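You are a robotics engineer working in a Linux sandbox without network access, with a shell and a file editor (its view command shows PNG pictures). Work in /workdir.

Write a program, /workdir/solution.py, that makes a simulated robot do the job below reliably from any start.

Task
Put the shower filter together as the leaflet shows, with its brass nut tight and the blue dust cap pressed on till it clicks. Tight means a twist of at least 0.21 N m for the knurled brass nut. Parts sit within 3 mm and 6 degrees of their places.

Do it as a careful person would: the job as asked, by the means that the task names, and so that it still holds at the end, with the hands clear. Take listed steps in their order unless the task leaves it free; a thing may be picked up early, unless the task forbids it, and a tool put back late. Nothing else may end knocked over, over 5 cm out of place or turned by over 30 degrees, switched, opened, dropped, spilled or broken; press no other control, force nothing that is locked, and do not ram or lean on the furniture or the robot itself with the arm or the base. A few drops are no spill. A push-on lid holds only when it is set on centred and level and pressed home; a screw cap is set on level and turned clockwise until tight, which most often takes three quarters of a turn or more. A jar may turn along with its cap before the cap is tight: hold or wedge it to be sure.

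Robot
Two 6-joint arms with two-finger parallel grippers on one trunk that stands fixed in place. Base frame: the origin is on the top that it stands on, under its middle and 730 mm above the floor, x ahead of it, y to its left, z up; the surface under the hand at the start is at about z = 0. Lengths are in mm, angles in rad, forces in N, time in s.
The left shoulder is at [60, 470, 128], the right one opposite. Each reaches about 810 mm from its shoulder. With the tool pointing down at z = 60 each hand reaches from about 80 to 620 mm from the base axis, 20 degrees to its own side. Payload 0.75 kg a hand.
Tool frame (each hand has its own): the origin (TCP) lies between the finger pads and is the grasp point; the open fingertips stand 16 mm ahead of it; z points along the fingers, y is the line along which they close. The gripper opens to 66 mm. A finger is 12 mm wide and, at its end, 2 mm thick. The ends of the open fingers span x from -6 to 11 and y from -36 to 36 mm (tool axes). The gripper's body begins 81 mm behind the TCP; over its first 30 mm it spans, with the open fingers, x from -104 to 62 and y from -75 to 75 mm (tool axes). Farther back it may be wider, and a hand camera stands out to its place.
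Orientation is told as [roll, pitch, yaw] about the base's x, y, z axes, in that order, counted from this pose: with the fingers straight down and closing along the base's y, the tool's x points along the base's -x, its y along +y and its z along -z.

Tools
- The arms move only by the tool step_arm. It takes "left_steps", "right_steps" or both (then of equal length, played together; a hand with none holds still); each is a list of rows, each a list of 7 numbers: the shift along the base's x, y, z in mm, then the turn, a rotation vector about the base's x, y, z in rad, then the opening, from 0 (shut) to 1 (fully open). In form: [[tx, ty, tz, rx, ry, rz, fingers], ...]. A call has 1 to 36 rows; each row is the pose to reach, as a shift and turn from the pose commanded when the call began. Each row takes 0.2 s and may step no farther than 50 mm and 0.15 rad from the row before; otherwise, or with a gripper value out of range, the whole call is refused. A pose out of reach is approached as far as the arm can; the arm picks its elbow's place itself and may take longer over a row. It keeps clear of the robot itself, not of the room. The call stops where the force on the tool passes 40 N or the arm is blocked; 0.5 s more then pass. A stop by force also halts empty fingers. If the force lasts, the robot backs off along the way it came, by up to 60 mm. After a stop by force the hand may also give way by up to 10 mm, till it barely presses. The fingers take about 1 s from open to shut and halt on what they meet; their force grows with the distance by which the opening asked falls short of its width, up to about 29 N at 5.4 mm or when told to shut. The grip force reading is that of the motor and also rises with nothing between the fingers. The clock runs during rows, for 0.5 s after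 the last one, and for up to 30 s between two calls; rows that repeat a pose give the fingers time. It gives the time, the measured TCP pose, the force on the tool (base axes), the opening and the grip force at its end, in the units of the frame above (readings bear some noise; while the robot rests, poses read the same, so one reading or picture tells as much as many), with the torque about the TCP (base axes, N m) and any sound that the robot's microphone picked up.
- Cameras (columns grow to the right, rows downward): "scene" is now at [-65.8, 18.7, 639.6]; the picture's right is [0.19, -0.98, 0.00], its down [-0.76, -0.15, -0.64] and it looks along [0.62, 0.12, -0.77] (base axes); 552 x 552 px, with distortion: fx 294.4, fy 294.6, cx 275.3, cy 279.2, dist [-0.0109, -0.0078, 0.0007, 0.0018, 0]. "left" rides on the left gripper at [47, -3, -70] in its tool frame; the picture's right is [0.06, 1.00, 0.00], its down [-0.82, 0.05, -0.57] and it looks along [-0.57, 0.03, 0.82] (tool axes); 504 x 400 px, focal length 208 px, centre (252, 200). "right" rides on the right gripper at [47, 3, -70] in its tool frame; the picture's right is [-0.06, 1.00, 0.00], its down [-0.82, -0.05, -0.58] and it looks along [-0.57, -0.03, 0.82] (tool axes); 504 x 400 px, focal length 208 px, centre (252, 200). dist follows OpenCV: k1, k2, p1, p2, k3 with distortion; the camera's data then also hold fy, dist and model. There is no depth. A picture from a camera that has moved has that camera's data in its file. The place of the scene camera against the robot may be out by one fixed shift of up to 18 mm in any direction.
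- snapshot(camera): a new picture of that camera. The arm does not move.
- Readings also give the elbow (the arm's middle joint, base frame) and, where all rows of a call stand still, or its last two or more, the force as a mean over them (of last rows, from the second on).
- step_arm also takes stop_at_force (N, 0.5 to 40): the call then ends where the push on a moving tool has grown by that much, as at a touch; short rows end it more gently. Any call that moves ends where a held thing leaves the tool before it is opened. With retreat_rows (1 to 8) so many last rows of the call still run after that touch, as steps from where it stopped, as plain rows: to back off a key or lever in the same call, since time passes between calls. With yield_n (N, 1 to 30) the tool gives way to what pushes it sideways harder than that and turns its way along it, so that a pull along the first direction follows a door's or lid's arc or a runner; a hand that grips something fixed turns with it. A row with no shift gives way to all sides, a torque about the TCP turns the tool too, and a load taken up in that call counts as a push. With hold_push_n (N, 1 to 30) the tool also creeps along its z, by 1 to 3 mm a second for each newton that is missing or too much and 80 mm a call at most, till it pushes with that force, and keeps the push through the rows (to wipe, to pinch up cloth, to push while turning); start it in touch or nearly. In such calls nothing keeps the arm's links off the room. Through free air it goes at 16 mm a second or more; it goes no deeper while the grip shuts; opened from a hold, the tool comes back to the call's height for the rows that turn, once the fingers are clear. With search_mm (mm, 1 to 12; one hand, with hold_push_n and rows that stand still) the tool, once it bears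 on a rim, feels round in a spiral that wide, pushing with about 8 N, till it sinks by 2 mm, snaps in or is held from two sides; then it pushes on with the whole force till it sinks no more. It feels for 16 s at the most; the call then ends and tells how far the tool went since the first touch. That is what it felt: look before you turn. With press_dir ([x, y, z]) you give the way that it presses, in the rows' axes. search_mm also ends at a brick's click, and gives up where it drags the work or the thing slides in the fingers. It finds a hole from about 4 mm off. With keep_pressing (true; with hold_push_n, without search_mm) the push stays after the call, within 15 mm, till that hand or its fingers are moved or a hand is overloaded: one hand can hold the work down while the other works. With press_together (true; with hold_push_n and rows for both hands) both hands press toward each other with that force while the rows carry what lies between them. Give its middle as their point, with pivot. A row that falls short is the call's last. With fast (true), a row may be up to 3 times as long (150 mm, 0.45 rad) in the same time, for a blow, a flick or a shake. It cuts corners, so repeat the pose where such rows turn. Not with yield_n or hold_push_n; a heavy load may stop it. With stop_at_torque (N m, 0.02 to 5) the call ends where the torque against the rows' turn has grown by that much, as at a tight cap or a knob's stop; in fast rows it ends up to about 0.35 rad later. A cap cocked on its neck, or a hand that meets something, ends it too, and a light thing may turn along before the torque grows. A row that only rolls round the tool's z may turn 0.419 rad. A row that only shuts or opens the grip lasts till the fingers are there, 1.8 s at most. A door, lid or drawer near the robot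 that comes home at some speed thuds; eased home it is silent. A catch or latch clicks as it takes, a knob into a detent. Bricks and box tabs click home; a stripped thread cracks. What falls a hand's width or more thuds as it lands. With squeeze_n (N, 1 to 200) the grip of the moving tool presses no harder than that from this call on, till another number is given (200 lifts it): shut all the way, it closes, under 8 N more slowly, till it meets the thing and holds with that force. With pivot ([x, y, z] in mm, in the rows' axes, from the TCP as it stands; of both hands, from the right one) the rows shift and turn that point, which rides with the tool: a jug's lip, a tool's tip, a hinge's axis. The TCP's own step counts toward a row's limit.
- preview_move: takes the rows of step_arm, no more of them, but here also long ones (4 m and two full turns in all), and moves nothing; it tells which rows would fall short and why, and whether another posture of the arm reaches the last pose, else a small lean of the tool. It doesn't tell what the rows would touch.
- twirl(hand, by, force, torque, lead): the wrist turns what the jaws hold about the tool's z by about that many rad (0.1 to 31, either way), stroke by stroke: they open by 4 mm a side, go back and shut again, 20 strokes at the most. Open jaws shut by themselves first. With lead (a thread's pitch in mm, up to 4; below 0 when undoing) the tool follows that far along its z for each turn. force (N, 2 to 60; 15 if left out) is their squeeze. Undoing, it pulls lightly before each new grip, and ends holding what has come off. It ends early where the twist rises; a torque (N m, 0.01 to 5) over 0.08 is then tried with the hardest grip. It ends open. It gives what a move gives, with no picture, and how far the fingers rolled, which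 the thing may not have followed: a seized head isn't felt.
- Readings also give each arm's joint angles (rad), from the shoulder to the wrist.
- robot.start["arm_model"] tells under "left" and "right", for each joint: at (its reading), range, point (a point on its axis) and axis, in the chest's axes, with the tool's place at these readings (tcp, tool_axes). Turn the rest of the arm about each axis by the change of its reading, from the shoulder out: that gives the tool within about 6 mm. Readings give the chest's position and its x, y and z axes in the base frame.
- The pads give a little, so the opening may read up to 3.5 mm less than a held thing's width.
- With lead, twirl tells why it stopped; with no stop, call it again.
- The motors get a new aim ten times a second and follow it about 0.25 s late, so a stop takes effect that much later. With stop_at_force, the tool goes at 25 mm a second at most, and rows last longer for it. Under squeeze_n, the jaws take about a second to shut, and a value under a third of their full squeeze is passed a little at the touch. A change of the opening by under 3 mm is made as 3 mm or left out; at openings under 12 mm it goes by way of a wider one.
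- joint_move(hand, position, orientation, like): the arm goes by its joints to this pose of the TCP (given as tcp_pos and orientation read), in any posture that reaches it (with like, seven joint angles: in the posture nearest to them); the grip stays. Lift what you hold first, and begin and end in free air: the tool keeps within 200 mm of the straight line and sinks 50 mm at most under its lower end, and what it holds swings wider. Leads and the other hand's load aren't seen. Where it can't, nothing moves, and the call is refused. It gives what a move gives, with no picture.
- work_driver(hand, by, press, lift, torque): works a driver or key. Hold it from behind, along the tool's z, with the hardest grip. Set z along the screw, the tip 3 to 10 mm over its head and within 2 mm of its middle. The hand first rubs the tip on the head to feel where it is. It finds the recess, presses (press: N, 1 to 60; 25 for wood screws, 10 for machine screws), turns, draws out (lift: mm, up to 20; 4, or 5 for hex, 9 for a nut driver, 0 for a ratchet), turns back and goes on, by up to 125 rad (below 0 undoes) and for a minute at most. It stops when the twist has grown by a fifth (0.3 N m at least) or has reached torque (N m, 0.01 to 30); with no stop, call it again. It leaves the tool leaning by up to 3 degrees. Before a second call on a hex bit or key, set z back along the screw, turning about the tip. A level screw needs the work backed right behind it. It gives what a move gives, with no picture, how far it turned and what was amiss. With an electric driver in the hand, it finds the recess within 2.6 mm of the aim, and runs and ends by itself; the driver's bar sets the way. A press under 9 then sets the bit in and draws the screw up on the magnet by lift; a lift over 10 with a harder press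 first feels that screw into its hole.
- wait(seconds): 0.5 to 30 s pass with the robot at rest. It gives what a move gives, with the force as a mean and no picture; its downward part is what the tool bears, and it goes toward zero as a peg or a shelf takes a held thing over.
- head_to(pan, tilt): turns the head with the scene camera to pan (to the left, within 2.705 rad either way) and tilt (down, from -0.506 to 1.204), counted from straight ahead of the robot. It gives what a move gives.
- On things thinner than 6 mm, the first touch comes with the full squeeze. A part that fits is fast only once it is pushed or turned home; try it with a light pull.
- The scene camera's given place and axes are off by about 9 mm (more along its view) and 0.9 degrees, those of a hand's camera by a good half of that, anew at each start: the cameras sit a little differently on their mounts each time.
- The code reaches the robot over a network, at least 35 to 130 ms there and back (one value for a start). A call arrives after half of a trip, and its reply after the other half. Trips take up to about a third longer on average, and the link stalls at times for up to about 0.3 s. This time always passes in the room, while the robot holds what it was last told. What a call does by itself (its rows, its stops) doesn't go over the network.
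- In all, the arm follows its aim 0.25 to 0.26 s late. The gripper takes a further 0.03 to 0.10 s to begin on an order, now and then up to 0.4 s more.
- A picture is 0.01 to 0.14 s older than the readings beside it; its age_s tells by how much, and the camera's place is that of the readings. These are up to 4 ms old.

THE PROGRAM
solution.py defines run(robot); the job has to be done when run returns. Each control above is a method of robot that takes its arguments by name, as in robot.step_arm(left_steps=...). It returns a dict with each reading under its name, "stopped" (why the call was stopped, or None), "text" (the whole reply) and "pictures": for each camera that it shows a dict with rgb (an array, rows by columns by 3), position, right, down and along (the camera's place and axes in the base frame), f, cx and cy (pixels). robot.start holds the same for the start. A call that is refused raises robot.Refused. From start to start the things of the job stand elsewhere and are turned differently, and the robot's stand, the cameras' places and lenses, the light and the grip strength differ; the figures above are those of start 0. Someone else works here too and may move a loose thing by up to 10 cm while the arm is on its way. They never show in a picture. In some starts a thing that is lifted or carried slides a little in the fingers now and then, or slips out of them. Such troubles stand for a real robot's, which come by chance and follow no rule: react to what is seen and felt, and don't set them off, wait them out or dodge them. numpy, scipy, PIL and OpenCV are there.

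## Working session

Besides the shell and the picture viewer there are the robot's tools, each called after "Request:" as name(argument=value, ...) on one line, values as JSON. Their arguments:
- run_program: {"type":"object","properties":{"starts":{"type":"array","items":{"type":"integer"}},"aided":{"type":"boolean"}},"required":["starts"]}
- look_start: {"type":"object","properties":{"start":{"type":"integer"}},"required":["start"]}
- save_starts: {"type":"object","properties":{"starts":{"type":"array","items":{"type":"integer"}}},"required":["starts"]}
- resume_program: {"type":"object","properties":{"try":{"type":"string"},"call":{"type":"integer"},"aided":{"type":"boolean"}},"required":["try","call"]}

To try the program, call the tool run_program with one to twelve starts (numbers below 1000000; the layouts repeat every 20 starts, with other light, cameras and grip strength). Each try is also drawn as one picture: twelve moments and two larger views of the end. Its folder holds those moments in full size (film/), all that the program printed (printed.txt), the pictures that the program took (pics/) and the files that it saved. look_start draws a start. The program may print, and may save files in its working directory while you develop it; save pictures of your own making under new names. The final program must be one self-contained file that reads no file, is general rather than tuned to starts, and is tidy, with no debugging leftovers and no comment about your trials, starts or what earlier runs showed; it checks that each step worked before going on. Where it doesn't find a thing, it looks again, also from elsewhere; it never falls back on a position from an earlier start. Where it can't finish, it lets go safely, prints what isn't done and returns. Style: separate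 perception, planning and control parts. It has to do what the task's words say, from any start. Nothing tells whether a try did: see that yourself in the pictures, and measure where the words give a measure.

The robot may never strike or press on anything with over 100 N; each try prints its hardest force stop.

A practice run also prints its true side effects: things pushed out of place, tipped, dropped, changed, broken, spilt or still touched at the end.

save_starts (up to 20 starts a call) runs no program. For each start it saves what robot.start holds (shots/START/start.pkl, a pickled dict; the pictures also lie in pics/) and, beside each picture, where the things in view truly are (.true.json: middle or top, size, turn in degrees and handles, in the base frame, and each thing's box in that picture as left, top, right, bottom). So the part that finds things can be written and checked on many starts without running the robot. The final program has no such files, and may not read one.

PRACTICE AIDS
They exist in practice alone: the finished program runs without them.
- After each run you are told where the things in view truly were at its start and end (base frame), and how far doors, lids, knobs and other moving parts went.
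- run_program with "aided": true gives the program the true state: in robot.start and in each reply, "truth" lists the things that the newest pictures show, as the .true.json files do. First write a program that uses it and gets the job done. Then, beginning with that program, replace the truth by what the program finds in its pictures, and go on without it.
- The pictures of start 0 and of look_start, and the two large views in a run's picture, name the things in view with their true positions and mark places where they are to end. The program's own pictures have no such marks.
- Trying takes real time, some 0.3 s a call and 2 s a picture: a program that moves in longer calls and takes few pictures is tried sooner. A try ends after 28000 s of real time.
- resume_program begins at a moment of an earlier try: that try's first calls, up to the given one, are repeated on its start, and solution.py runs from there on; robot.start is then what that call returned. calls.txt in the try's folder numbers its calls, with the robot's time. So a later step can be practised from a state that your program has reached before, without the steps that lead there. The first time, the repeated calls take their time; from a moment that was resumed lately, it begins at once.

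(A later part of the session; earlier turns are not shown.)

View /tmp/b.png

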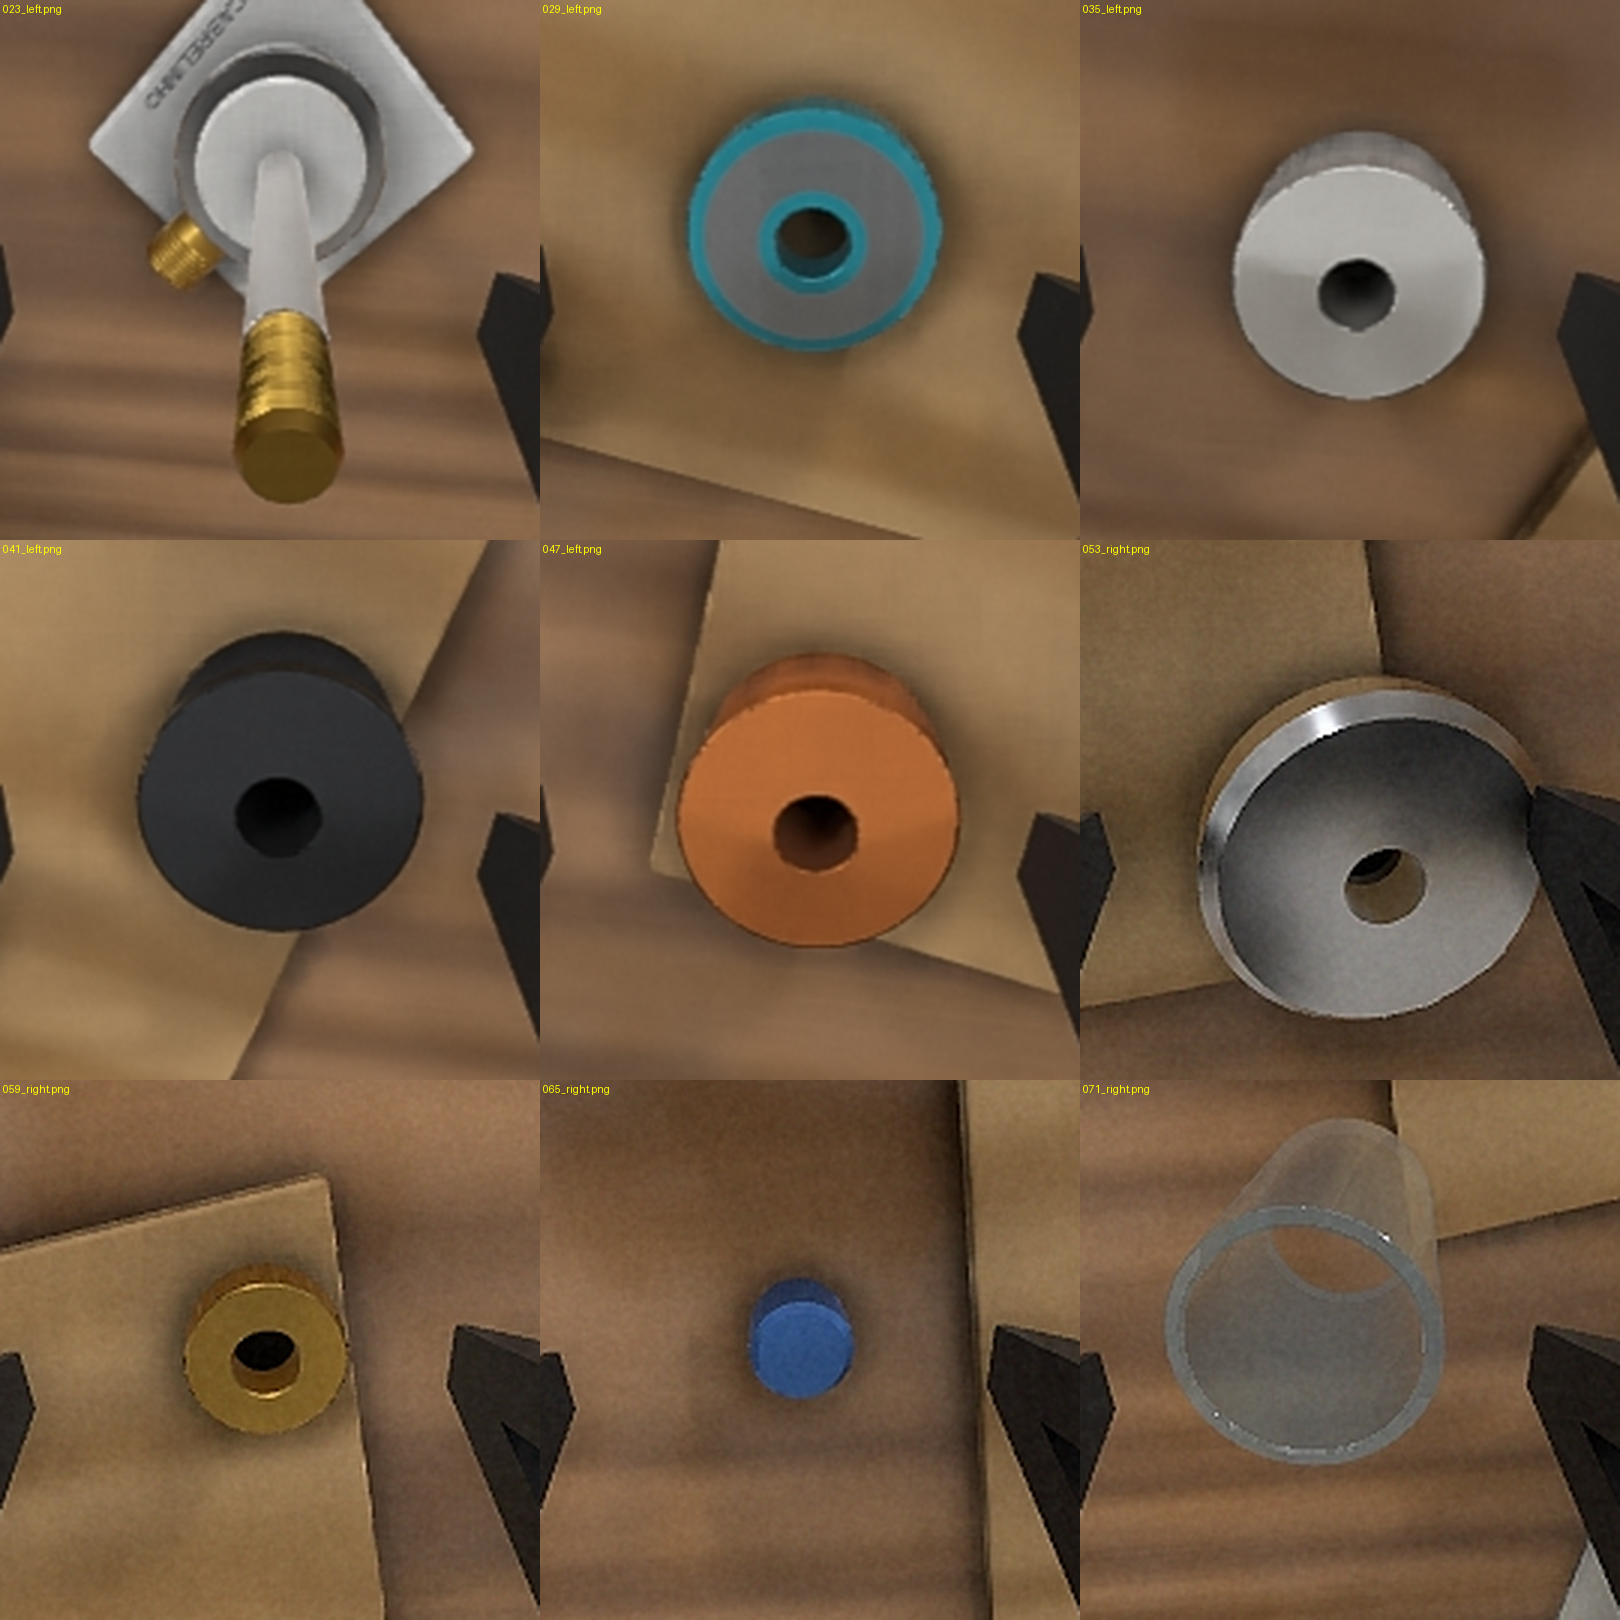

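View /tmp/a.png

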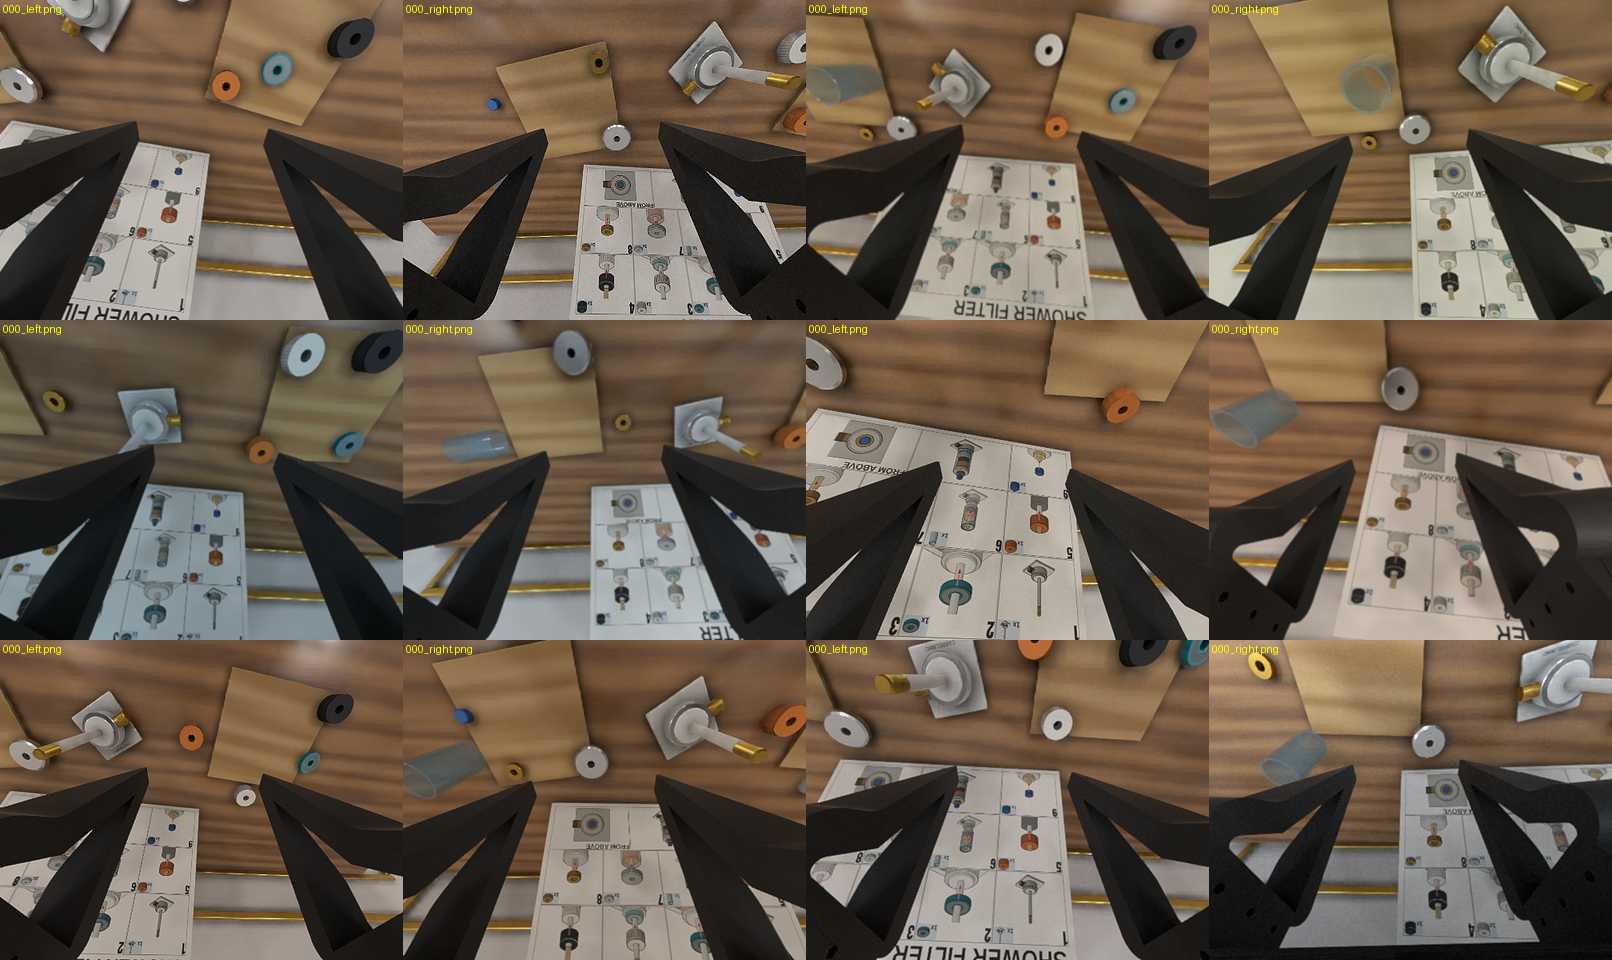

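```bash
cd /workdir; cat > dev/rec.py <<'E'

# ---- development recorder ----
import pickle as _pk
class _Rec:
    def __init__(self, robot):
        self._r = robot; self.Refused = robot.Refused; self.start = robot.start
        self.log = [('start', {}, self._strip(robot.start))]
    def _strip(self, r):
        r = dict(r)
        r['pictures'] = {c: dict(p) for c, p in r.get('pictures', {}).items()}
        return r
    def __getattr__(self, name):
        f = getattr(self._r, name)
        def call(**kw):
            r = f(**kw)
            self.log.append((name, kw, self._strip(r)))
            return r
        return call
    def note(self, *a):
        self.log.append(('note', a, None))
    def save(self):
        _pk.dump(self.log, open('log.pkl', 'wb'))
E
cat > dev/exp2.py <<'E'
import numpy as np
from scipy.spatial.transform import Rotation as Rot
R0=np.diag([-1.,1,-1])
def pose(r,h):
    return np.array(r[h+'_tcp_pos']), Rot.from_euler('xyz',r[h+'_orientation']).as_matrix()@R0
def run(robot):
    robot=_Rec(robot)
    try: main(robot)
    finally: robot.save()
def main(robot):
    cmd={h:pose(robot.start,h) for h in('left','right')}
    def go(h,p,R,g=1,hold=0,v=30):
        p0,Rc=cmd[h]; d=np.array(p,float)-p0; w=Rot.from_matrix(R@Rc.T).as_rotvec()
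        n=int(max(np.linalg.norm(d)/v,np.linalg.norm(w)/0.12))+1
        rows=[[*(d*(i+1)/n),*(w*(i+1)/n),g] for i in range(n)]
        rows+=[rows[-1]]*hold
        r=robot.step_arm(**{h+'_steps':[[float(x) for x in q] for q in rows]})
        cmd[h]=(np.array(p,float),R)
        robot.note('cmd',h,cmd[h])
        return r
    def ori(yaw=0,pitch=0,roll=0): return Rot.from_euler('xyz',[roll,pitch,yaw],degrees=True).as_matrix()@R0
    go('right',[250,-300,260],ori())
    c=np.array([277,132,230.])
    go('left',c,ori())
    for k in range(3): robot.wait(seconds=1); robot.note('cmd','left',cmd['left'])
    for ax in range(3):
        e=np.eye(3)[ax]
        for s in list(range(0,21,2))+list(range(20,-21,-2))+list(range(-20,1,2)):
            go('left',c+e*s,ori())
    for ax in range(3):
        for s in list(range(0,4))+list(range(4,-5,-1))+list(range(-4,1)):
            go('left',c,ori(*(np.eye(3)[ax]*s)))
    rng=np.random.default_rng(0)
    for k in range(12):
        go('left',c+rng.uniform(-40,40,3),ori(*rng.uniform(-10,10,3)))
        go('left',c,ori())
        robot.snapshot(camera='left')
    for k in range(40):
        go('left',[rng.uniform(150,420),rng.uniform(50,450),rng.uniform(230,300)],ori(*rng.uniform(-15,15,3)),hold=k%2*5)
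E
cat dev/exp2.py dev/rec.py > solution.py
```

```text
(no output)
```

Request:
run_program(starts=[0], aided=true)

```text
start 0: the program ran to its end; ended at 275 s after 264 calls; force stops 0; side effects: none; picture: runs/003_start0/film.png
truly, at the start (base frame, mm): filter base middle [277.0, 132.0, 83.0], turned -42.0 degrees; sieve disc middle [346.0, 417.0, 13.0], turned -20.0 degrees; white felt cartridge middle [252.0, 271.0, 12.0], turned 4.0 degrees; black carbon cartridge middle [304.0, 503.0, 20.0], turned 168.0 degrees; orange mineral cartridge middle [372.0, 339.0, 20.0], turned 165.0 degrees; clear filter sleeve middle [438.0, -222.0, 51.0], turned 45.0 degrees; chrome filter top middle [391.0, -18.0, 18.0], turned -18.0 degrees; knurled brass nut middle [259.0, -46.0, 14.0], turned -64.0 degrees; blue dust cap middle [318.0, -247.0, 8.0], turned -60.0 degrees; housing board middle [338.0, -113.0, 4.0], turned -81.0 degrees; cartridge board middle [324.0, 420.0, 4.0], turned -103.0 degrees; shower filter leaflet middle [586.0, 103.0, 133.0], turned -97.0 degrees
truly, at the end (base frame, mm): filter base middle [277.0, 132.0, 83.0], turned -42.0 degrees; sieve disc middle [346.0, 417.0, 13.0], turned -20.0 degrees; white felt cartridge middle [252.0, 271.0, 12.0], turned 4.0 degrees; black carbon cartridge middle [304.0, 503.0, 20.0], turned 168.0 degrees; orange mineral cartridge middle [372.0, 339.0, 20.0], turned 165.0 degrees; clear filter sleeve middle [438.0, -222.0, 51.0], turned 45.0 degrees; chrome filter top middle [391.0, -18.0, 18.0], turned -18.0 degrees; knurled brass nut middle [259.0, -46.0, 14.0], turned -64.0 degrees; blue dust cap middle [318.0, -247.0, 8.0], turned -60.0 degrees; cartridge board middle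 [324.0, 420.0, 4.0], turned -103.0 degrees; housing board middle [338.0, -113.0, 4.0], turned -81.0 degrees; shower filter leaflet middle [586.0, 103.0, 133.0], turned -97.0 degrees
```

```bash
cd /workdir; cat > dev/kin0.py <<'E'
import numpy as np, pickle
from scipy.spatial.transform import Rotation as Rot
np.set_printoptions(precision=2,suppress=True,linewidth=200)
R0=np.diag([-1.,1,-1])
J6=[0,1,3,4,5,6]
def pose(r,h):
    return np.array(r[h+'_tcp_pos']), Rot.from_euler('xyz',r[h+'_orientation']).as_matrix()@R0
class Kin:
    def __init__(s,start,h):
        m=start['arm_model'][h]; c=np.array(start['chest position'])
        s.q0=np.array(m['at'])[J6]; s.pt=np.array(m['point'])[J6]+c; s.ax=np.array(m['axis'])[J6]; s.ax/=np.linalg.norm(s.ax,axis=1)[:,None]
        s.p=np.array(m['tcp'])+c; s.R=Rot.from_matrix(np.array(m['tool_axes']).T).as_matrix()
    def fk(s,q):
        R=np.eye(3);t=np.zeros(3);A=[];P=[]
        for i in range(6):
            A.append(R@s.ax[i]);P.append(R@s.pt[i]+t)
            Ri=Rot.from_rotvec(s.ax[i]*(q[i]-s.q0[i])).as_matrix()
            t=t+R@(s.pt[i]-Ri@s.pt[i]);R=R@Ri
        p=R@s.p+t;A=np.array(A);P=np.array(P)
        return p,R@s.R,np.vstack([np.cross(A,p-P).T,A.T])
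    def ik(s,p,R,q):
        for _ in range(10):
            a,B,J=s.fk(q); q=q+np.linalg.solve(J,np.r_[p-a,Rot.from_matrix(R@B.T).as_rotvec()])
        return q
E
cat > /tmp/an.py <<'E'
import sys; sys.path.insert(0,'/workdir/dev')
from kin0 import *
L=pickle.load(open('/workdir/runs/003_start0/log.pkl','rb'))
K=Kin(L[0][2],'left');h='left'
rows=[]
for i,(n,kw,r) in enumerate(L):
    if n=='note' and kw[1]=='left':
        r=L[i-1][2]; q=np.array(r[h+'_joint angles'])[J6]; p,R=pose(r,h)
        a,B,J=K.fk(q); qm=K.ik(p,R,q); qc=K.ik(*kw[2],q)
        J=J.copy();J[:3]/=1000
        tau=J.T@np.r_[r[h+'_force'],r[h+'_torque']]
        rows.append((kw[2][0],p,qc,qm,tau,a-p,q))
for k,x in enumerate(rows):
    if k<48 or 90<=k<133 or k>len(rows)-25: print(k,x[0].round(0),x[1]-x[0],'q',((x[3]-rows[0][3])*1000).round(0),'dq',((x[2]-x[3])*1000).round(0),'tau',x[4])
print(np.std([x[5] for x in rows],0),np.mean([x[5] for x in rows],0),np.std([x[6]-x[3] for x in rows],0)*1000)
E
python3 /tmp/an.py
```

```text
0 [277. 132. 230.] [1.1 4.6 0.6] q [0. 0. 0. 0. 0. 0.] dq [  5.  10. -12.   7.   0.   5.] tau [-0.31  1.4   3.71 -0.2   1.92 -0.04]
1 [277. 132. 230.] [0.7 2.9 0.7] q [ 4.  3. -5. -2.  0.  2.] dq [ 1.  7. -7.  9. -0.  3.] tau [-0.72  0.75  3.38 -0.38  2.02 -0.04]
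2 [277. 132. 230.] [0.7 2.7 0.9] q [ 4.  3. -5. -1. -1.  2.] dq [ 1.  7. -7.  8.  1.  4.] tau [-0.23  0.69  3.05 -0.1   1.84 -0.01]
3 [277. 132. 230.] [0.7 2.5 1. ] q [ 4.  4. -6. -1. -0.  2.] dq [ 1.  7. -6.  8.  0.  3.] tau [-0.4   0.55  2.42 -0.23  1.42 -0.04]
4 [277. 132. 230.] [0.7 2.4 1. ] q [ 4.  4. -6. -1. -0.  2.] dq [ 1.  7. -5.  8.  0.  3.] tau [-0.29  0.22  2.31 -0.19  1.53 -0.05]
5 [279. 132. 230.] [-0.9  2.   0.5] q [ 4.  7. -9. -2.  1.  2.] dq [-3.  7. -8.  9.  0. -1.] tau [0.07 1.01 3.45 0.05 1.94 0.  ]
6 [281. 132. 230.] [-1.7  0.9  1.1] q [  3.  11. -17.  -1.   3.   1.] dq [-6.  7. -5.  8. -0. -4.] tau [0.23 0.81 3.5  0.13 1.96 0.01]
7 [283. 132. 230.] [-1.7  1.5  1.2] q [ -2.  13. -20.  -1.   4.  -2.] dq [-5.  8. -7.  8.  0. -5.] tau [0.08 1.01 3.65 0.06 1.99 0.05]
8 [285. 132. 230.] [-2.   1.3  0.5] q [ -5.  18. -24.  -2.   5.  -5.] dq [-7.  7. -8.  9.  1. -6.] tau [ 0.07  1.16  3.91 -0.01  2.16  0.  ]
9 [287. 132. 230.] [-2.1  0.8  0.6] q [ -9.  22. -30.  -1.   5.  -9.] dq [-7.  7. -8.  7.  2. -7.] tau [-0.55  0.5   3.45 -0.27  2.11  0.04]
10 [289. 132. 230.] [-1.6  0.4  1.1] q [-13.  29. -40.  -1.   9. -13.] dq [-6.  5. -3.  7. -0. -6.] tau [-0.01  1.    3.65  0.01  2.01  0.05]
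11 [291. 132. 230.] [-2.3  1.2  0.5] q [-16.  30. -40.  -2.   9. -17.] dq [-7.  8. -9.  9.  1. -7.] tau [0.37 0.62 3.35 0.21 2.13 0.05]
12 [293. 132. 230.] [-1.5  0.4  0.8] q [-22.  37. -50.  -1.  11. -22.] dq [-6.  5. -4.  7.  1. -6.] tau [0.41 1.31 3.92 0.22 2.08 0.02]
13 [295. 132. 230.] [-2.1  1.   0.1] q [-25.  39. -51.  -2.  11. -25.] dq [-7.  7. -9.  9.  2. -7.] tau [-0.04  0.88  3.35 -0.03  2.    0.07]
14 [297. 132. 230.] [-1.9  0.7  0.2] q [-29.  43. -57.  -1.  11. -29.] dq [-6.  7. -9.  7.  4. -6.] tau [0.07 0.88 3.62 0.03 2.09 0.03]
15 [297. 132. 230.] [-1.6  0.8  0.3] q [-30.  43. -58.  -1.  11. -30.] dq [-6.  7. -8.  7.  3. -5.] tau [-0.03  1.09  3.37 -0.01  1.78 -0.01]
16 [295. 132. 230.] [0.5 0.7 0.3] q [-30.  44. -58.  -1.  11. -30.] dq [-2.  2. -2.  7.  1. -1.] tau [ 0.23  0.49  2.3   0.1   1.33 -0.01]
17 [293. 132. 230.] [ 1.3 -0.1  0. ] q [-27.  44. -57.  -1.  10. -29.] dq [-1. -2.  3.  7.  1.  1.] tau [-0.11 -0.92 -1.78 -0.12 -0.93 -0.03]
18 [291. 132. 230.] [ 0.9 -0.3 -1.7] q [-21.  44. -52.  -1.  11. -23.] dq [-3. -6.  3.  8. -2. -0.] tau [-0.42 -0.76 -2.13 -0.25 -1.14 -0.03]
19 [289. 132. 230.] [ 1.4 -0.4 -2.5] q [-18.  44. -49.  -1.  12. -20.] dq [ -2. -10.   5.   8.  -4.   1.] tau [-0.25 -0.73 -2.22 -0.15 -1.17 -0.01]
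20 [287. 132. 230.] [ 1.3 -0.8 -4.4] q [-13.  45. -45.  -1.  14. -13.] dq [ -3. -16.   7.   8.  -7.  -2.] tau [-0.36 -1.06 -2.65 -0.17 -1.25  0.03]
21 [285. 132. 230.] [ 1.9 -1.  -5.2] q [-10.  45. -41.  -0.  13. -11.] dq [ -1. -19.   8.   7.  -7.  -1.] tau [-0.37 -0.49 -2.61 -0.2  -1.55 -0.03]
22 [283. 132. 230.] [ 2.7 -1.1 -6.4] q [ -7.  44. -35.  -1.  10.  -7.] dq [  0. -22.   8.   8.  -6.   0.] tau [-0.26 -0.51 -2.61 -0.15 -1.56 -0.03]
23 [281. 132. 230.] [ 2.7 -1.  -8.9] q [ -3.  43. -26.  -1.   7.  -3.] dq [  0. -25.   4.   8.  -5.   1.] tau [-0.41 -0.41 -3.17 -0.2  -1.94 -0.04]
24 [279. 132. 230.] [  2.9  -1.1 -10.3] q [  0.  42. -20.  -1.   5.  -2.] dq [  1. -28.   3.   8.  -4.   3.] tau [-0.29 -0.3  -3.84 -0.2  -2.56 -0.01]
25 [277. 132. 230.] [  2.5  -1.6 -10.2] q [  6.  39. -16.  -1.   4.   4.] dq [ -1. -28.   4.   8.  -4.   2.] tau [-0.38 -0.36 -3.79 -0.25 -2.44 -0.04]
26 [275. 132. 230.] [  2.3  -1.9 -10.1] q [ 11.  35. -12.  -1.   3.   9.] dq [ -1. -29.   5.   7.  -5.   1.] tau [-0.23 -0.21 -3.61 -0.14 -2.4  -0.01]
27 [273. 132. 230.] [ 2.2 -2.4 -9.7] q [ 16.  33. -10.  -0.   4.  14.] dq [ -2. -30.   8.   7.  -6.   0.] tau [-0.07 -0.42 -3.69 -0.06 -2.31 -0.03]
28 [271. 132. 230.] [ 1.9 -1.5 -9.1] q [19. 26. -2. -0.  3. 19.] dq [ -2. -27.   6.   7.  -7.  -1.] tau [-0.37 -0.28 -3.54 -0.18 -2.29 -0.01]
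29 [269. 132. 230.] [  2.   -1.4 -10. ] q [23. 22.  6. -0. -1. 23.] dq [ -1. -27.   2.   7.  -4.  -1.] tau [-0.27 -0.41 -3.61 -0.16 -2.26 -0.01]
30 [267. 132. 230.] [ 2.4 -1.7 -9.4] q [28. 19.  8. -2. -1. 28.] dq [ -1. -28.   5.   9.  -5.  -1.] tau [-0.2  -0.12 -3.67 -0.14 -2.47 -0.05]
31 [265. 132. 230.] [ 2.3 -2.4 -9.1] q [33. 18.  9. -2. -1. 31.] dq [ -2. -30.   9.   9.  -7.  -0.] tau [-0.1   0.25 -3.2  -0.04 -2.4  -0.01]
32 [263. 132. 230.] [ 2.9 -1.7 -9.4] q [35. 13. 16. -2. -3. 33.] dq [ -0. -29.   6.   8.  -5.   2.] tau [-0.49 -0.29 -3.67 -0.26 -2.35 -0.01]
33 [261. 132. 230.] [ 2.6 -2.4 -9. ] q [41. 11. 17. -1. -2. 39.] dq [ -2. -30.  10.   8.  -7.   1.] tau [ 0.03 -0.35 -3.75  0.05 -2.45 -0.  ]
34 [259. 132. 230.] [ 2.6 -2.2 -8.3] q [44.  6. 22. -0. -4. 42.] dq [ -1. -28.  10.   7.  -7.   1.] tau [-0.08 -0.21 -3.51 -0.03 -2.4  -0.  ]
35 [257. 132. 230.] [ 2.5 -2.3 -8.5] q [50.  4. 26. -1. -3. 50.] dq [ -2. -30.  11.   8.  -9.  -1.] tau [-0.5  -0.16 -3.63 -0.3  -2.46 -0.05]
36 [257. 132. 230.] [ 2.4 -2.2 -8.5] q [50.  3. 26. -1. -3. 50.] dq [ -2. -29.  10.   8.  -8.  -1.] tau [-0.19 -0.49 -3.61 -0.1  -2.22 -0.  ]
37 [259. 132. 230.] [ 0.3 -2.1 -8.5] q [50.  3. 27. -1. -3. 50.] dq [ -6. -25.   5.   8.  -7.  -6.] tau [ 0.15  0.39 -2.33  0.12 -1.75  0.04]
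38 [261. 132. 230.] [-0.3 -2.  -8.3] q [47.  5. 23. -1. -2. 47.] dq [ -7. -24.   4.   8.  -7.  -7.] tau [ 0.21  1.14  0.32  0.14 -0.32  0.01]
39 [263. 132. 230.] [-0.7 -0.7 -8. ] q [42.  2. 26. -2. -5. 42.] dq [ -7. -17.  -4.   9.  -4.  -7.] tau [ 0.27  0.8  -0.09  0.18 -0.31  0.02]
40 [265. 132. 230.] [-1.   0.1 -7.7] q [37.  3. 25. -2. -4. 37.] dq [ -7. -14.  -7.   9.  -4.  -6.] tau [0.31 1.51 1.85 0.18 0.61 0.03]
41 [267. 132. 230.] [-0.6 -0.7 -5.1] q [32.  3. 15. -0. -4. 32.] dq [ -6. -11.  -2.   7.  -2.  -6.] tau [-0.02  1.37  2.06  0.03  0.63  0.01]
42 [269. 132. 230.] [-1.7 -1.  -3.4] q [31.  2. 10. -2. -3. 31.] dq [-9. -7. -2.  9. -2. -9.] tau [0.37 1.48 3.09 0.2  1.33 0.05]
43 [271. 132. 230.] [-0.9 -0.2 -1.7] q [24.  2.  5. -0. -2. 24.] dq [-6. -3. -2.  7. -1. -6.] tau [-0.12  1.13  3.19 -0.03  1.56  0.02]
44 [273. 132. 230.] [-1.1  0.  -0.9] q [20.  3.  1. -1. -2. 20.] dq [-6. -0. -3.  8. -0. -6.] tau [0.44 0.98 3.18 0.21 1.62 0.  ]
45 [275. 132. 230.] [-1.5  0.4 -0.3] q [16.  3. -1. -2. -3. 16.] dq [-7.  4. -6.  9.  2. -7.] tau [0.02 1.24 3.38 0.01 1.64 0.03]
46 [277. 132. 230.] [-1.4  0.5  0.9] q [11.  6. -9. -1.  1. 11.] dq [-6.  4. -3.  8. -1. -6.] tau [0.19 0.53 2.27 0.15 1.29 0.05]
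47 [277. 132. 230.] [-1.3  0.5  0.9] q [11.  6. -9. -1.  1. 11.] dq [-6.  4. -2.  8. -1. -6.] tau [ 0.17 -0.02  1.95  0.09  1.39  0.04]
90 [277. 132. 230.] [ 0.  -3.7 -9.9] q [ 14.  40. -19.  -0.   6.  14.] dq [ -9. -30.   7.   7.  -6.  -8.] tau [ 0.44  0.12 -3.25  0.2  -2.35  0.05]
91 [277. 132. 232.] [  0.1  -3.5 -11.6] q [ 13.  40. -20.  -0.   7.  13.] dq [ -8. -29.   1.   7.   0.  -8.] tau [ 0.09  0.75 -1.64  0.06 -1.82  0.02]
92 [277. 132. 234.] [  0.5  -1.8 -12.5] q [ 11.  38. -20.  -1.  13.  10.] dq [ -5. -27.  -6.   8.   1.  -5.] tau [ 0.43  2.14  1.14  0.2  -0.61  0.04]
93 [277. 132. 236.] [  0.6  -1.8 -12.1] q [ 10.  38. -29.  -1.  21.  10.] dq [ -5. -27.  -4.   8.  -0.  -5.] tau [ 0.21  2.1   1.56  0.14 -0.26  0.01]
94 [277. 132. 238.] [  0.6  -2.  -11.5] q [ 11.  38. -38.  -2.  28.  10.] dq [ -6. -26.  -3.   8.  -1.  -5.] tau [ 0.08  2.17  1.65  0.02 -0.23  0.  ]
95 [277. 132. 240.] [  0.7  -2.2 -11. ] q [ 11.  37. -45.  -2.  33.  11.] dq [ -6. -25.  -3.   9.   1.  -5.] tau [-0.14  1.41  1.3  -0.03 -0.02  0.03]
96 [277. 132. 242.] [  0.5  -1.6 -11.9] q [ 10.  37. -49.  -2.  40.  10.] dq [ -5. -24.  -7.   9.   1.  -5.] tau [-0.29  1.64  1.23 -0.11 -0.23  0.04]
97 [277. 132. 244.] [  0.5  -1.8 -10.9] q [ 10.  37. -59.  -1.  48.  10.] dq [ -5. -24.  -5.   7.  -0.  -4.] tau [ 0.03  2.15  1.54  0.02 -0.28  0.02]
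98 [277. 132. 246.] [  0.5  -1.6 -11. ] q [ 10.  35. -62.  -1.  51.  10.] dq [ -5. -21.  -9.   8.   4.  -4.] tau [ 0.15  2.05  1.82  0.11 -0.01  0.02]
99 [277. 132. 248.] [  0.5  -1.6 -10.1] q [ 10.  36. -73.  -1.  61.  10.] dq [ -5. -21.  -6.   8.   1.  -4.] tau [-0.06  1.61  1.74 -0.02  0.22 -0.01]
100 [277. 132. 250.] [  0.5  -1.9 -10. ] q [ 11.  36. -79.  -2.  65.  10.] dq [ -6. -20.  -7.   9.   4.  -5.] tau [ 0.17  2.01  1.96  0.08  0.14 -0.03]
101 [277. 132. 250.] [ 0.5 -2.  -9.7] q [ 11.  36. -81.  -2.  66.  10.] dq [ -6. -20.  -5.   9.   3.  -5.] tau [-0.25  1.77  1.83 -0.11  0.19 -0.03]
102 [277. 132. 248.] [ 0.5 -2.  -7.5] q [ 10.  35. -80.  -1.  65.  10.] dq [ -5. -20.   2.   8.  -3.  -5.] tau [ 0.19  1.    0.07  0.09 -0.48  0.01]
103 [277. 132. 246.] [ 0.8 -2.4 -5.9] q [ 11.  35. -79.  -2.  62.  10.] dq [ -6. -21.   8.   9.  -7.  -5.] tau [ 0.05 -0.36 -3.03  0.04 -1.89  0.01]
104 [277. 132. 244.] [ 0.7 -2.4 -4.8] q [ 11.  35. -75.  -2.  59.  11.] dq [ -6. -21.  12.   9. -11.  -5.] tau [ 0.21 -0.6  -3.1   0.1  -1.84  0.01]
105 [277. 132. 242.] [ 0.9 -2.1 -6.3] q [ 10.  35. -64.  -1.  50.  10.] dq [ -5. -22.   9.   8.  -9.  -4.] tau [ 0.03 -1.02 -3.49  0.06 -1.88  0.04]
106 [277. 132. 240.] [ 0.9 -2.1 -7.4] q [ 11.  36. -55.  -2.  41.  10.] dq [ -5. -23.   6.   9.  -7.  -5.] tau [ 0.46 -0.77 -3.25  0.24 -1.84  0.02]
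107 [277. 132. 238.] [ 0.9 -1.5 -7.4] q [ 10.  33. -45.  -2.  34.   9.] dq [ -5. -21.   4.   9.  -6.  -4.] tau [ 0.1  -0.01 -2.94  0.05 -2.02  0.04]
108 [277. 132. 236.] [ 1.2 -1.7 -6.2] q [  9.  33. -42.  -1.  29.   9.] dq [ -4. -22.   9.   8.  -9.  -3.] tau [ 0.24 -0.74 -3.35  0.1  -1.93  0.01]
109 [277. 132. 234.] [ 1.1 -1.7 -6.9] q [ 10.  34. -34.  -2.  22.   9.] dq [ -5. -23.   8.   9.  -9.  -4.] tau [-0.15 -0.37 -2.92 -0.08 -1.79  0.04]
110 [277. 132. 232.] [ 0.9 -1.3 -7. ] q [  9.  33. -26.  -1.  17.   9.] dq [ -4. -23.   7.   8. -10.  -3.] tau [ 0.24 -0.43 -3.35  0.1  -2.08 -0.01]
111 [277. 132. 230.] [ 1.2 -2.  -6. ] q [  9.  33. -22.  -1.   9.   9.] dq [ -4. -22.  10.   8.  -9.  -4.] tau [-0.03 -0.51 -3.1  -0.01 -1.82  0.04]
112 [277. 132. 228.] [ 0.9 -1.9 -6.8] q [ 10.  32. -11.  -1.  -1.  10.] dq [ -4. -22.   6.   8.  -6.  -4.] tau [-0.   -0.88 -3.66 -0.   -2.03  0.01]
113 [277. 132. 226.] [ 0.7 -1.3 -7.1] q [ 9. 31. -3. -0. -6.  9.] dq [ -4. -21.   5.   7.  -8.  -3.] tau [-0.12 -0.21 -3.32 -0.05 -2.14  0.02]
114 [277. 132. 224.] [ 0.9 -1.4 -6.4] q [  9.  31.   1.  -1. -11.   9.] dq [ -4. -22.   8.   8. -10.  -4.] tau [-0.03 -0.67 -3.31 -0.05 -1.9  -0.04]
115 [277. 132. 222.] [ 0.9 -1.5 -5.7] q [  9.  31.   6.  -0. -16.   9.] dq [ -4. -22.  10.   7. -11.  -4.] tau [ 0.03 -0.51 -3.2  -0.03 -1.93 -0.01]
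116 [277. 132. 220.] [ 0.8 -1.4 -6.7] q [  9.  31.  16.  -1. -25.   9.] dq [ -4. -22.   7.   8.  -9.  -4.] tau [-0.19 -0.92 -3.57 -0.07 -1.94  0.04]
117 [277. 132. 218.] [ 0.8 -1.4 -5.7] q [  9.  31.  20.  -0. -29.   9.] dq [ -4. -21.  10.   7. -11.  -4.] tau [ 0.1  -0.43 -3.19  0.02 -1.93 -0.03]
118 [277. 132. 216.] [ 0.7 -0.8 -6.9] q [  8.  30.  31.  -1. -38.   9.] dq [ -3. -21.   5.   8.  -9.  -3.] tau [-0.11 -0.41 -3.31 -0.05 -2.02  0.02]
119 [277. 132. 214.] [ 1.1 -1.8 -5. ] q [  9.  31.  31.  -1. -43.   9.] dq [ -4. -21.  12.   8. -10.  -4.] tau [ 0.07 -0.7  -2.94  0.04 -1.56  0.03]
120 [277. 132. 212.] [ 0.8 -1.2 -5.1] q [  9.  29.  40.  -1. -49.   7.] dq [ -4. -20.  10.   8. -11.  -2.] tau [-0.36 -0.31 -3.04 -0.21 -1.88  0.01]
121 [277. 132. 210.] [ 0.9 -1.4 -5.5] q [  9.  29.  48.  -2. -59.   8.] dq [ -4. -20.   8.   9.  -8.  -3.] tau [ 0.12 -0.26 -2.96  0.01 -1.84  0.02]
122 [277. 132. 210.] [ 0.9 -1.4 -5.6] q [  9.  29.  48.  -2. -60.   8.] dq [ -4. -20.   8.   9.  -7.  -3.] tau [ 0.27 -0.54 -3.08  0.11 -1.78  0.01]
123 [277. 132. 212.] [ 0.8 -1.3 -7.6] q [ 10.  29.  49.  -2. -60.   8.] dq [ -4. -19.   0.   9.  -1.  -3.] tau [-0.12  0.17 -1.23 -0.06 -1.15  0.01]
124 [277. 132. 214.] [ 0.4 -0.4 -9.1] q [  9.  28.  48.  -2. -54.   8.] dq [ -4. -19.  -5.   9.   0.  -2.] tau [-0.04  1.29  1.06 -0.05 -0.17 -0.01]
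125 [277. 132. 216.] [ 0.2 -0.4 -9.8] q [  9.  29.  43.  -1. -48.   7.] dq [ -4. -19.  -7.   8.   1.  -2.] tau [-0.21  2.12  1.93 -0.05  0.03  0.01]
126 [277. 132. 218.] [ 0.1 -0.3 -9.6] q [  9.  28.  37.  -1. -41.   7.] dq [ -4. -19.  -7.   8.   1.  -2.] tau [0.08 1.8  2.09 0.06 0.3  0.  ]
127 [277. 132. 220.] [  0.2  -0.3 -10.2] q [  9.  28.  32.  -1. -37.   7.] dq [ -4. -19.  -9.   8.   3.  -2.] tau [0.06 1.81 1.71 0.06 0.03 0.01]
128 [277. 132. 222.] [ 0.  -0.4 -9.8] q [ 10.  28.  23.  -1. -28.   8.] dq [ -5. -19.  -7.   8.   1.  -2.] tau [ 0.18  1.67  1.58  0.08 -0.01 -0.03]
129 [277. 132. 224.] [ 0.1 -0.6 -9.4] q [ 10.  27.  17.  -2. -23.   8.] dq [ -5. -18.  -8.   9.   3.  -3.] tau [0.17 1.52 1.64 0.08 0.14 0.  ]
130 [277. 132. 226.] [ 0.3 -1.  -7.6] q [ 10.  28.   3.  -1. -11.   8.] dq [ -5. -18.  -1.   8.  -3.  -3.] tau [-0.2   1.8   2.02 -0.15  0.26 -0.03]
131 [277. 132. 228.] [ 0.  -0.8 -8.1] q [10. 27. -1. -1. -6.  8.] dq [ -5. -17.  -4.   8.  -1.  -3.] tau [-0.27  1.82  1.79 -0.14  0.09 -0.02]
132 [277. 132. 230.] [ 0.1 -1.  -8.2] q [11. 26. -6. -2. -3.  9.] dq [ -5. -16.  -6.   9.   3.  -3.] tau [ 0.38  1.7   2.18  0.19  0.43 -0.04]
227 [388. 254. 254.] [-6.35  5.52 -0.8 ] q [-432. -168.  145.   38. -157. -181.] dq [ -3.  23. -28.  13.  -2.  -4.] tau [ 0.06  1.09  3.63 -0.09  2.29 -0.03]
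228 [388. 375. 277.] [-4.73  0.47  1.35] q [-708.  -28. -102.    4.  381. -479.] dq [ -3.  19. -20.  -0.   5.  -7.] tau [0.07 0.1  2.43 0.11 1.31 0.03]
229 [382. 149. 240.] [-6.69  5.64 -2.69] q [-293.  143. -210.  194.   26. -171.] dq [ -7.  29. -50.  16.  13.  -8.] tau [-0.14  0.75  3.64 -0.52  2.88 -0.06]
230 [257. 414. 269.] [-1.8 -1.6 -0.2] q [-635. -733.  586.  -68.    3. -599.] dq [-11.   5.  -4.   1.  -1. -14.] tau [ 0.18 -0.2  -2.66  0.1  -1.63  0.03]
231 [291.  86. 299.] [-3.03  3.83 -1.64] q [ 168.  249. -559. -315.  336.  105.] dq [ -6.  26. -49.   4.  18.  -7.] tau [-1.05  1.33  3.6   0.16  2.72  0.05]
232 [414. 286. 252.] [-3.13  1.55 -0.08] q [-602.   17.  -85.  182.  105. -728.] dq [ -1.  21. -28.   3.  18.  -6.] tau [0.84 0.29 2.23 0.15 1.32 0.05]
233 [306. 291. 297.] [ 0.32 -1.1  -4.97] q [-291. -256.  106. -107.  210. -539.] dq [ -0.  -3. -14.  -4.  12.  -3.] tau [ 0.03  0.14 -2.93 -0.16 -2.32 -0.05]
234 [198. 205. 234.] [-4.15  0.87 -3.6 ] q [ 248. -402.  471. -204. -145.  373.] dq [-21.  -8.  -5.  13. -14. -21.] tau [ 0.15  0.03 -2.62 -0.21 -1.47  0.  ]
235 [386. 239. 294.] [-5.75  2.18 -0.08] q [-511.   36. -235.  291.  242. -268.] dq [ -8.  28. -37.  14.  16.  -7.] tau [ 0.89  0.58  3.25 -0.13  2.12  0.02]
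236 [170.  78. 291.] [-5.26  3.47 -1.72] q [302. -79. -85.  29.  -3. 381.] dq [-18.  13. -21.  15.   1. -22.] tau [-0.07  0.8   3.22  0.    2.17  0.01]
237 [332. 177. 280.] [-7.21 -0.21  0.34] q [-109.   92. -287.  -98.  304. -161.] dq [-15.  22. -30.   1.  12. -15.] tau [-0.47  1.06  3.59  0.04  2.06  0.  ]
238 [175. 282. 244.] [-3.14 -1.   -1.21] q [ 127. -429.  464.  -90.  218.  274.] dq [-24.  -5.  -2.  11.  -5. -20.] tau [ 0.01  0.17 -2.63 -0.28 -1.87 -0.04]
239 [199. 435. 286.] [-3.99 -0.71 -0.86] q [-718. -717.  523.   -9.  374. -737.] dq [-16.   7.  -8.   3.  -7. -15.] tau [-0.09  0.75  0.75 -0.04 -0.88  0.11]
240 [327. 415. 235.] [-5.58  0.22  3.23] q [-837. -504.  524.   71. -121. -664.] dq [ -4.  26. -11.   3.  -3.  -7.] tau [ 0.15 -0.97 -1.36  0.11  0.17  0.01]
241 [418. 362. 264.] [-5.59  3.12 -0.09] q [-835.   -1.  -83.  253.  236. -787.] dq [  5.  28. -37.   3.  16.  -8.] tau [ 0.11  0.37  2.78 -0.41  1.63  0.03]
242 [341. 366. 286.] [ 1.43  1.04 -3.14] q [-755. -230.  121.  181.  244. -787.] dq [ 5. -7. -4. -1.  2. -5.] tau [-0.45  0.44 -2.62  0.08 -2.27 -0.  ]
243 [248. 217. 268.] [-0.32  2.22 -2.8 ] q [-179. -400.  358.  184. -131. -379.] dq [ -2.  -5.  -1.   9. -12. -11.] tau [-0.3   0.04 -3.    0.14 -1.8  -0.03]
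244 [351. 391. 240.] [-6.88  2.85 -0.63] q [-630. -188.  234. -148.  208. -565.] dq [  0.  28. -34.   0.  11.  -0.] tau [-0.25  0.11  2.83  0.21  1.32  0.02]
245 [378. 220. 299.] [-5.32  3.26 -0.38] q [-284.  125. -398.  -85.  378.  -70.] dq [ -7.  30. -47.   9.  19.  -3.] tau [-0.27  1.1   3.4  -0.06  2.06 -0.01]
246 [397. 240. 290.] [ -1.54  -3.56 -10.97] q [-302.   94. -283. -176.  238. -234.] dq [ -9. -16. -16.   0.   2. -13.] tau [ 0.88 -0.34 -3.67  0.11 -2.68  0.03]
247 [304.  88. 257.] [-2.68  5.36 -1.7 ] q [   4.  174. -331.   13.  125. -208.] dq [ -4.  23. -40.  12.  13. -11.] tau [ 0.13  0.88  3.68 -0.02  2.98 -0.  ]
248 [264. 285. 239.] [-3.21 -2.02 -5.89] q [-229. -281.  341.  -15.  139.  -15.] dq [-18.  -1. -19.   6.  14. -14.] tau [ 0.26 -0.12 -3.09  0.17 -1.99 -0.06]
249 [392. 283. 233.] [-7.74  2.47 -0.02] q [-417.    5.   -4. -110.  137. -319.] dq [ -8.  25. -34.   5.   5. -12.] tau [-0.65  0.89  3.19 -0.04  2.04  0.03]
250 [294. 375. 300.] [-1.68 -0.6  -1.89] q [-606. -581.  388.    7.   14. -682.] dq [ -6.   4.  -9.   2.   2. -12.] tau [ 0.   -0.09 -2.96 -0.02 -1.95  0.03]
[0.24 0.22 0.31] [-0.21  0.    0.13] [0.71 0.86 1.05 0.7  0.96 0.83]
```

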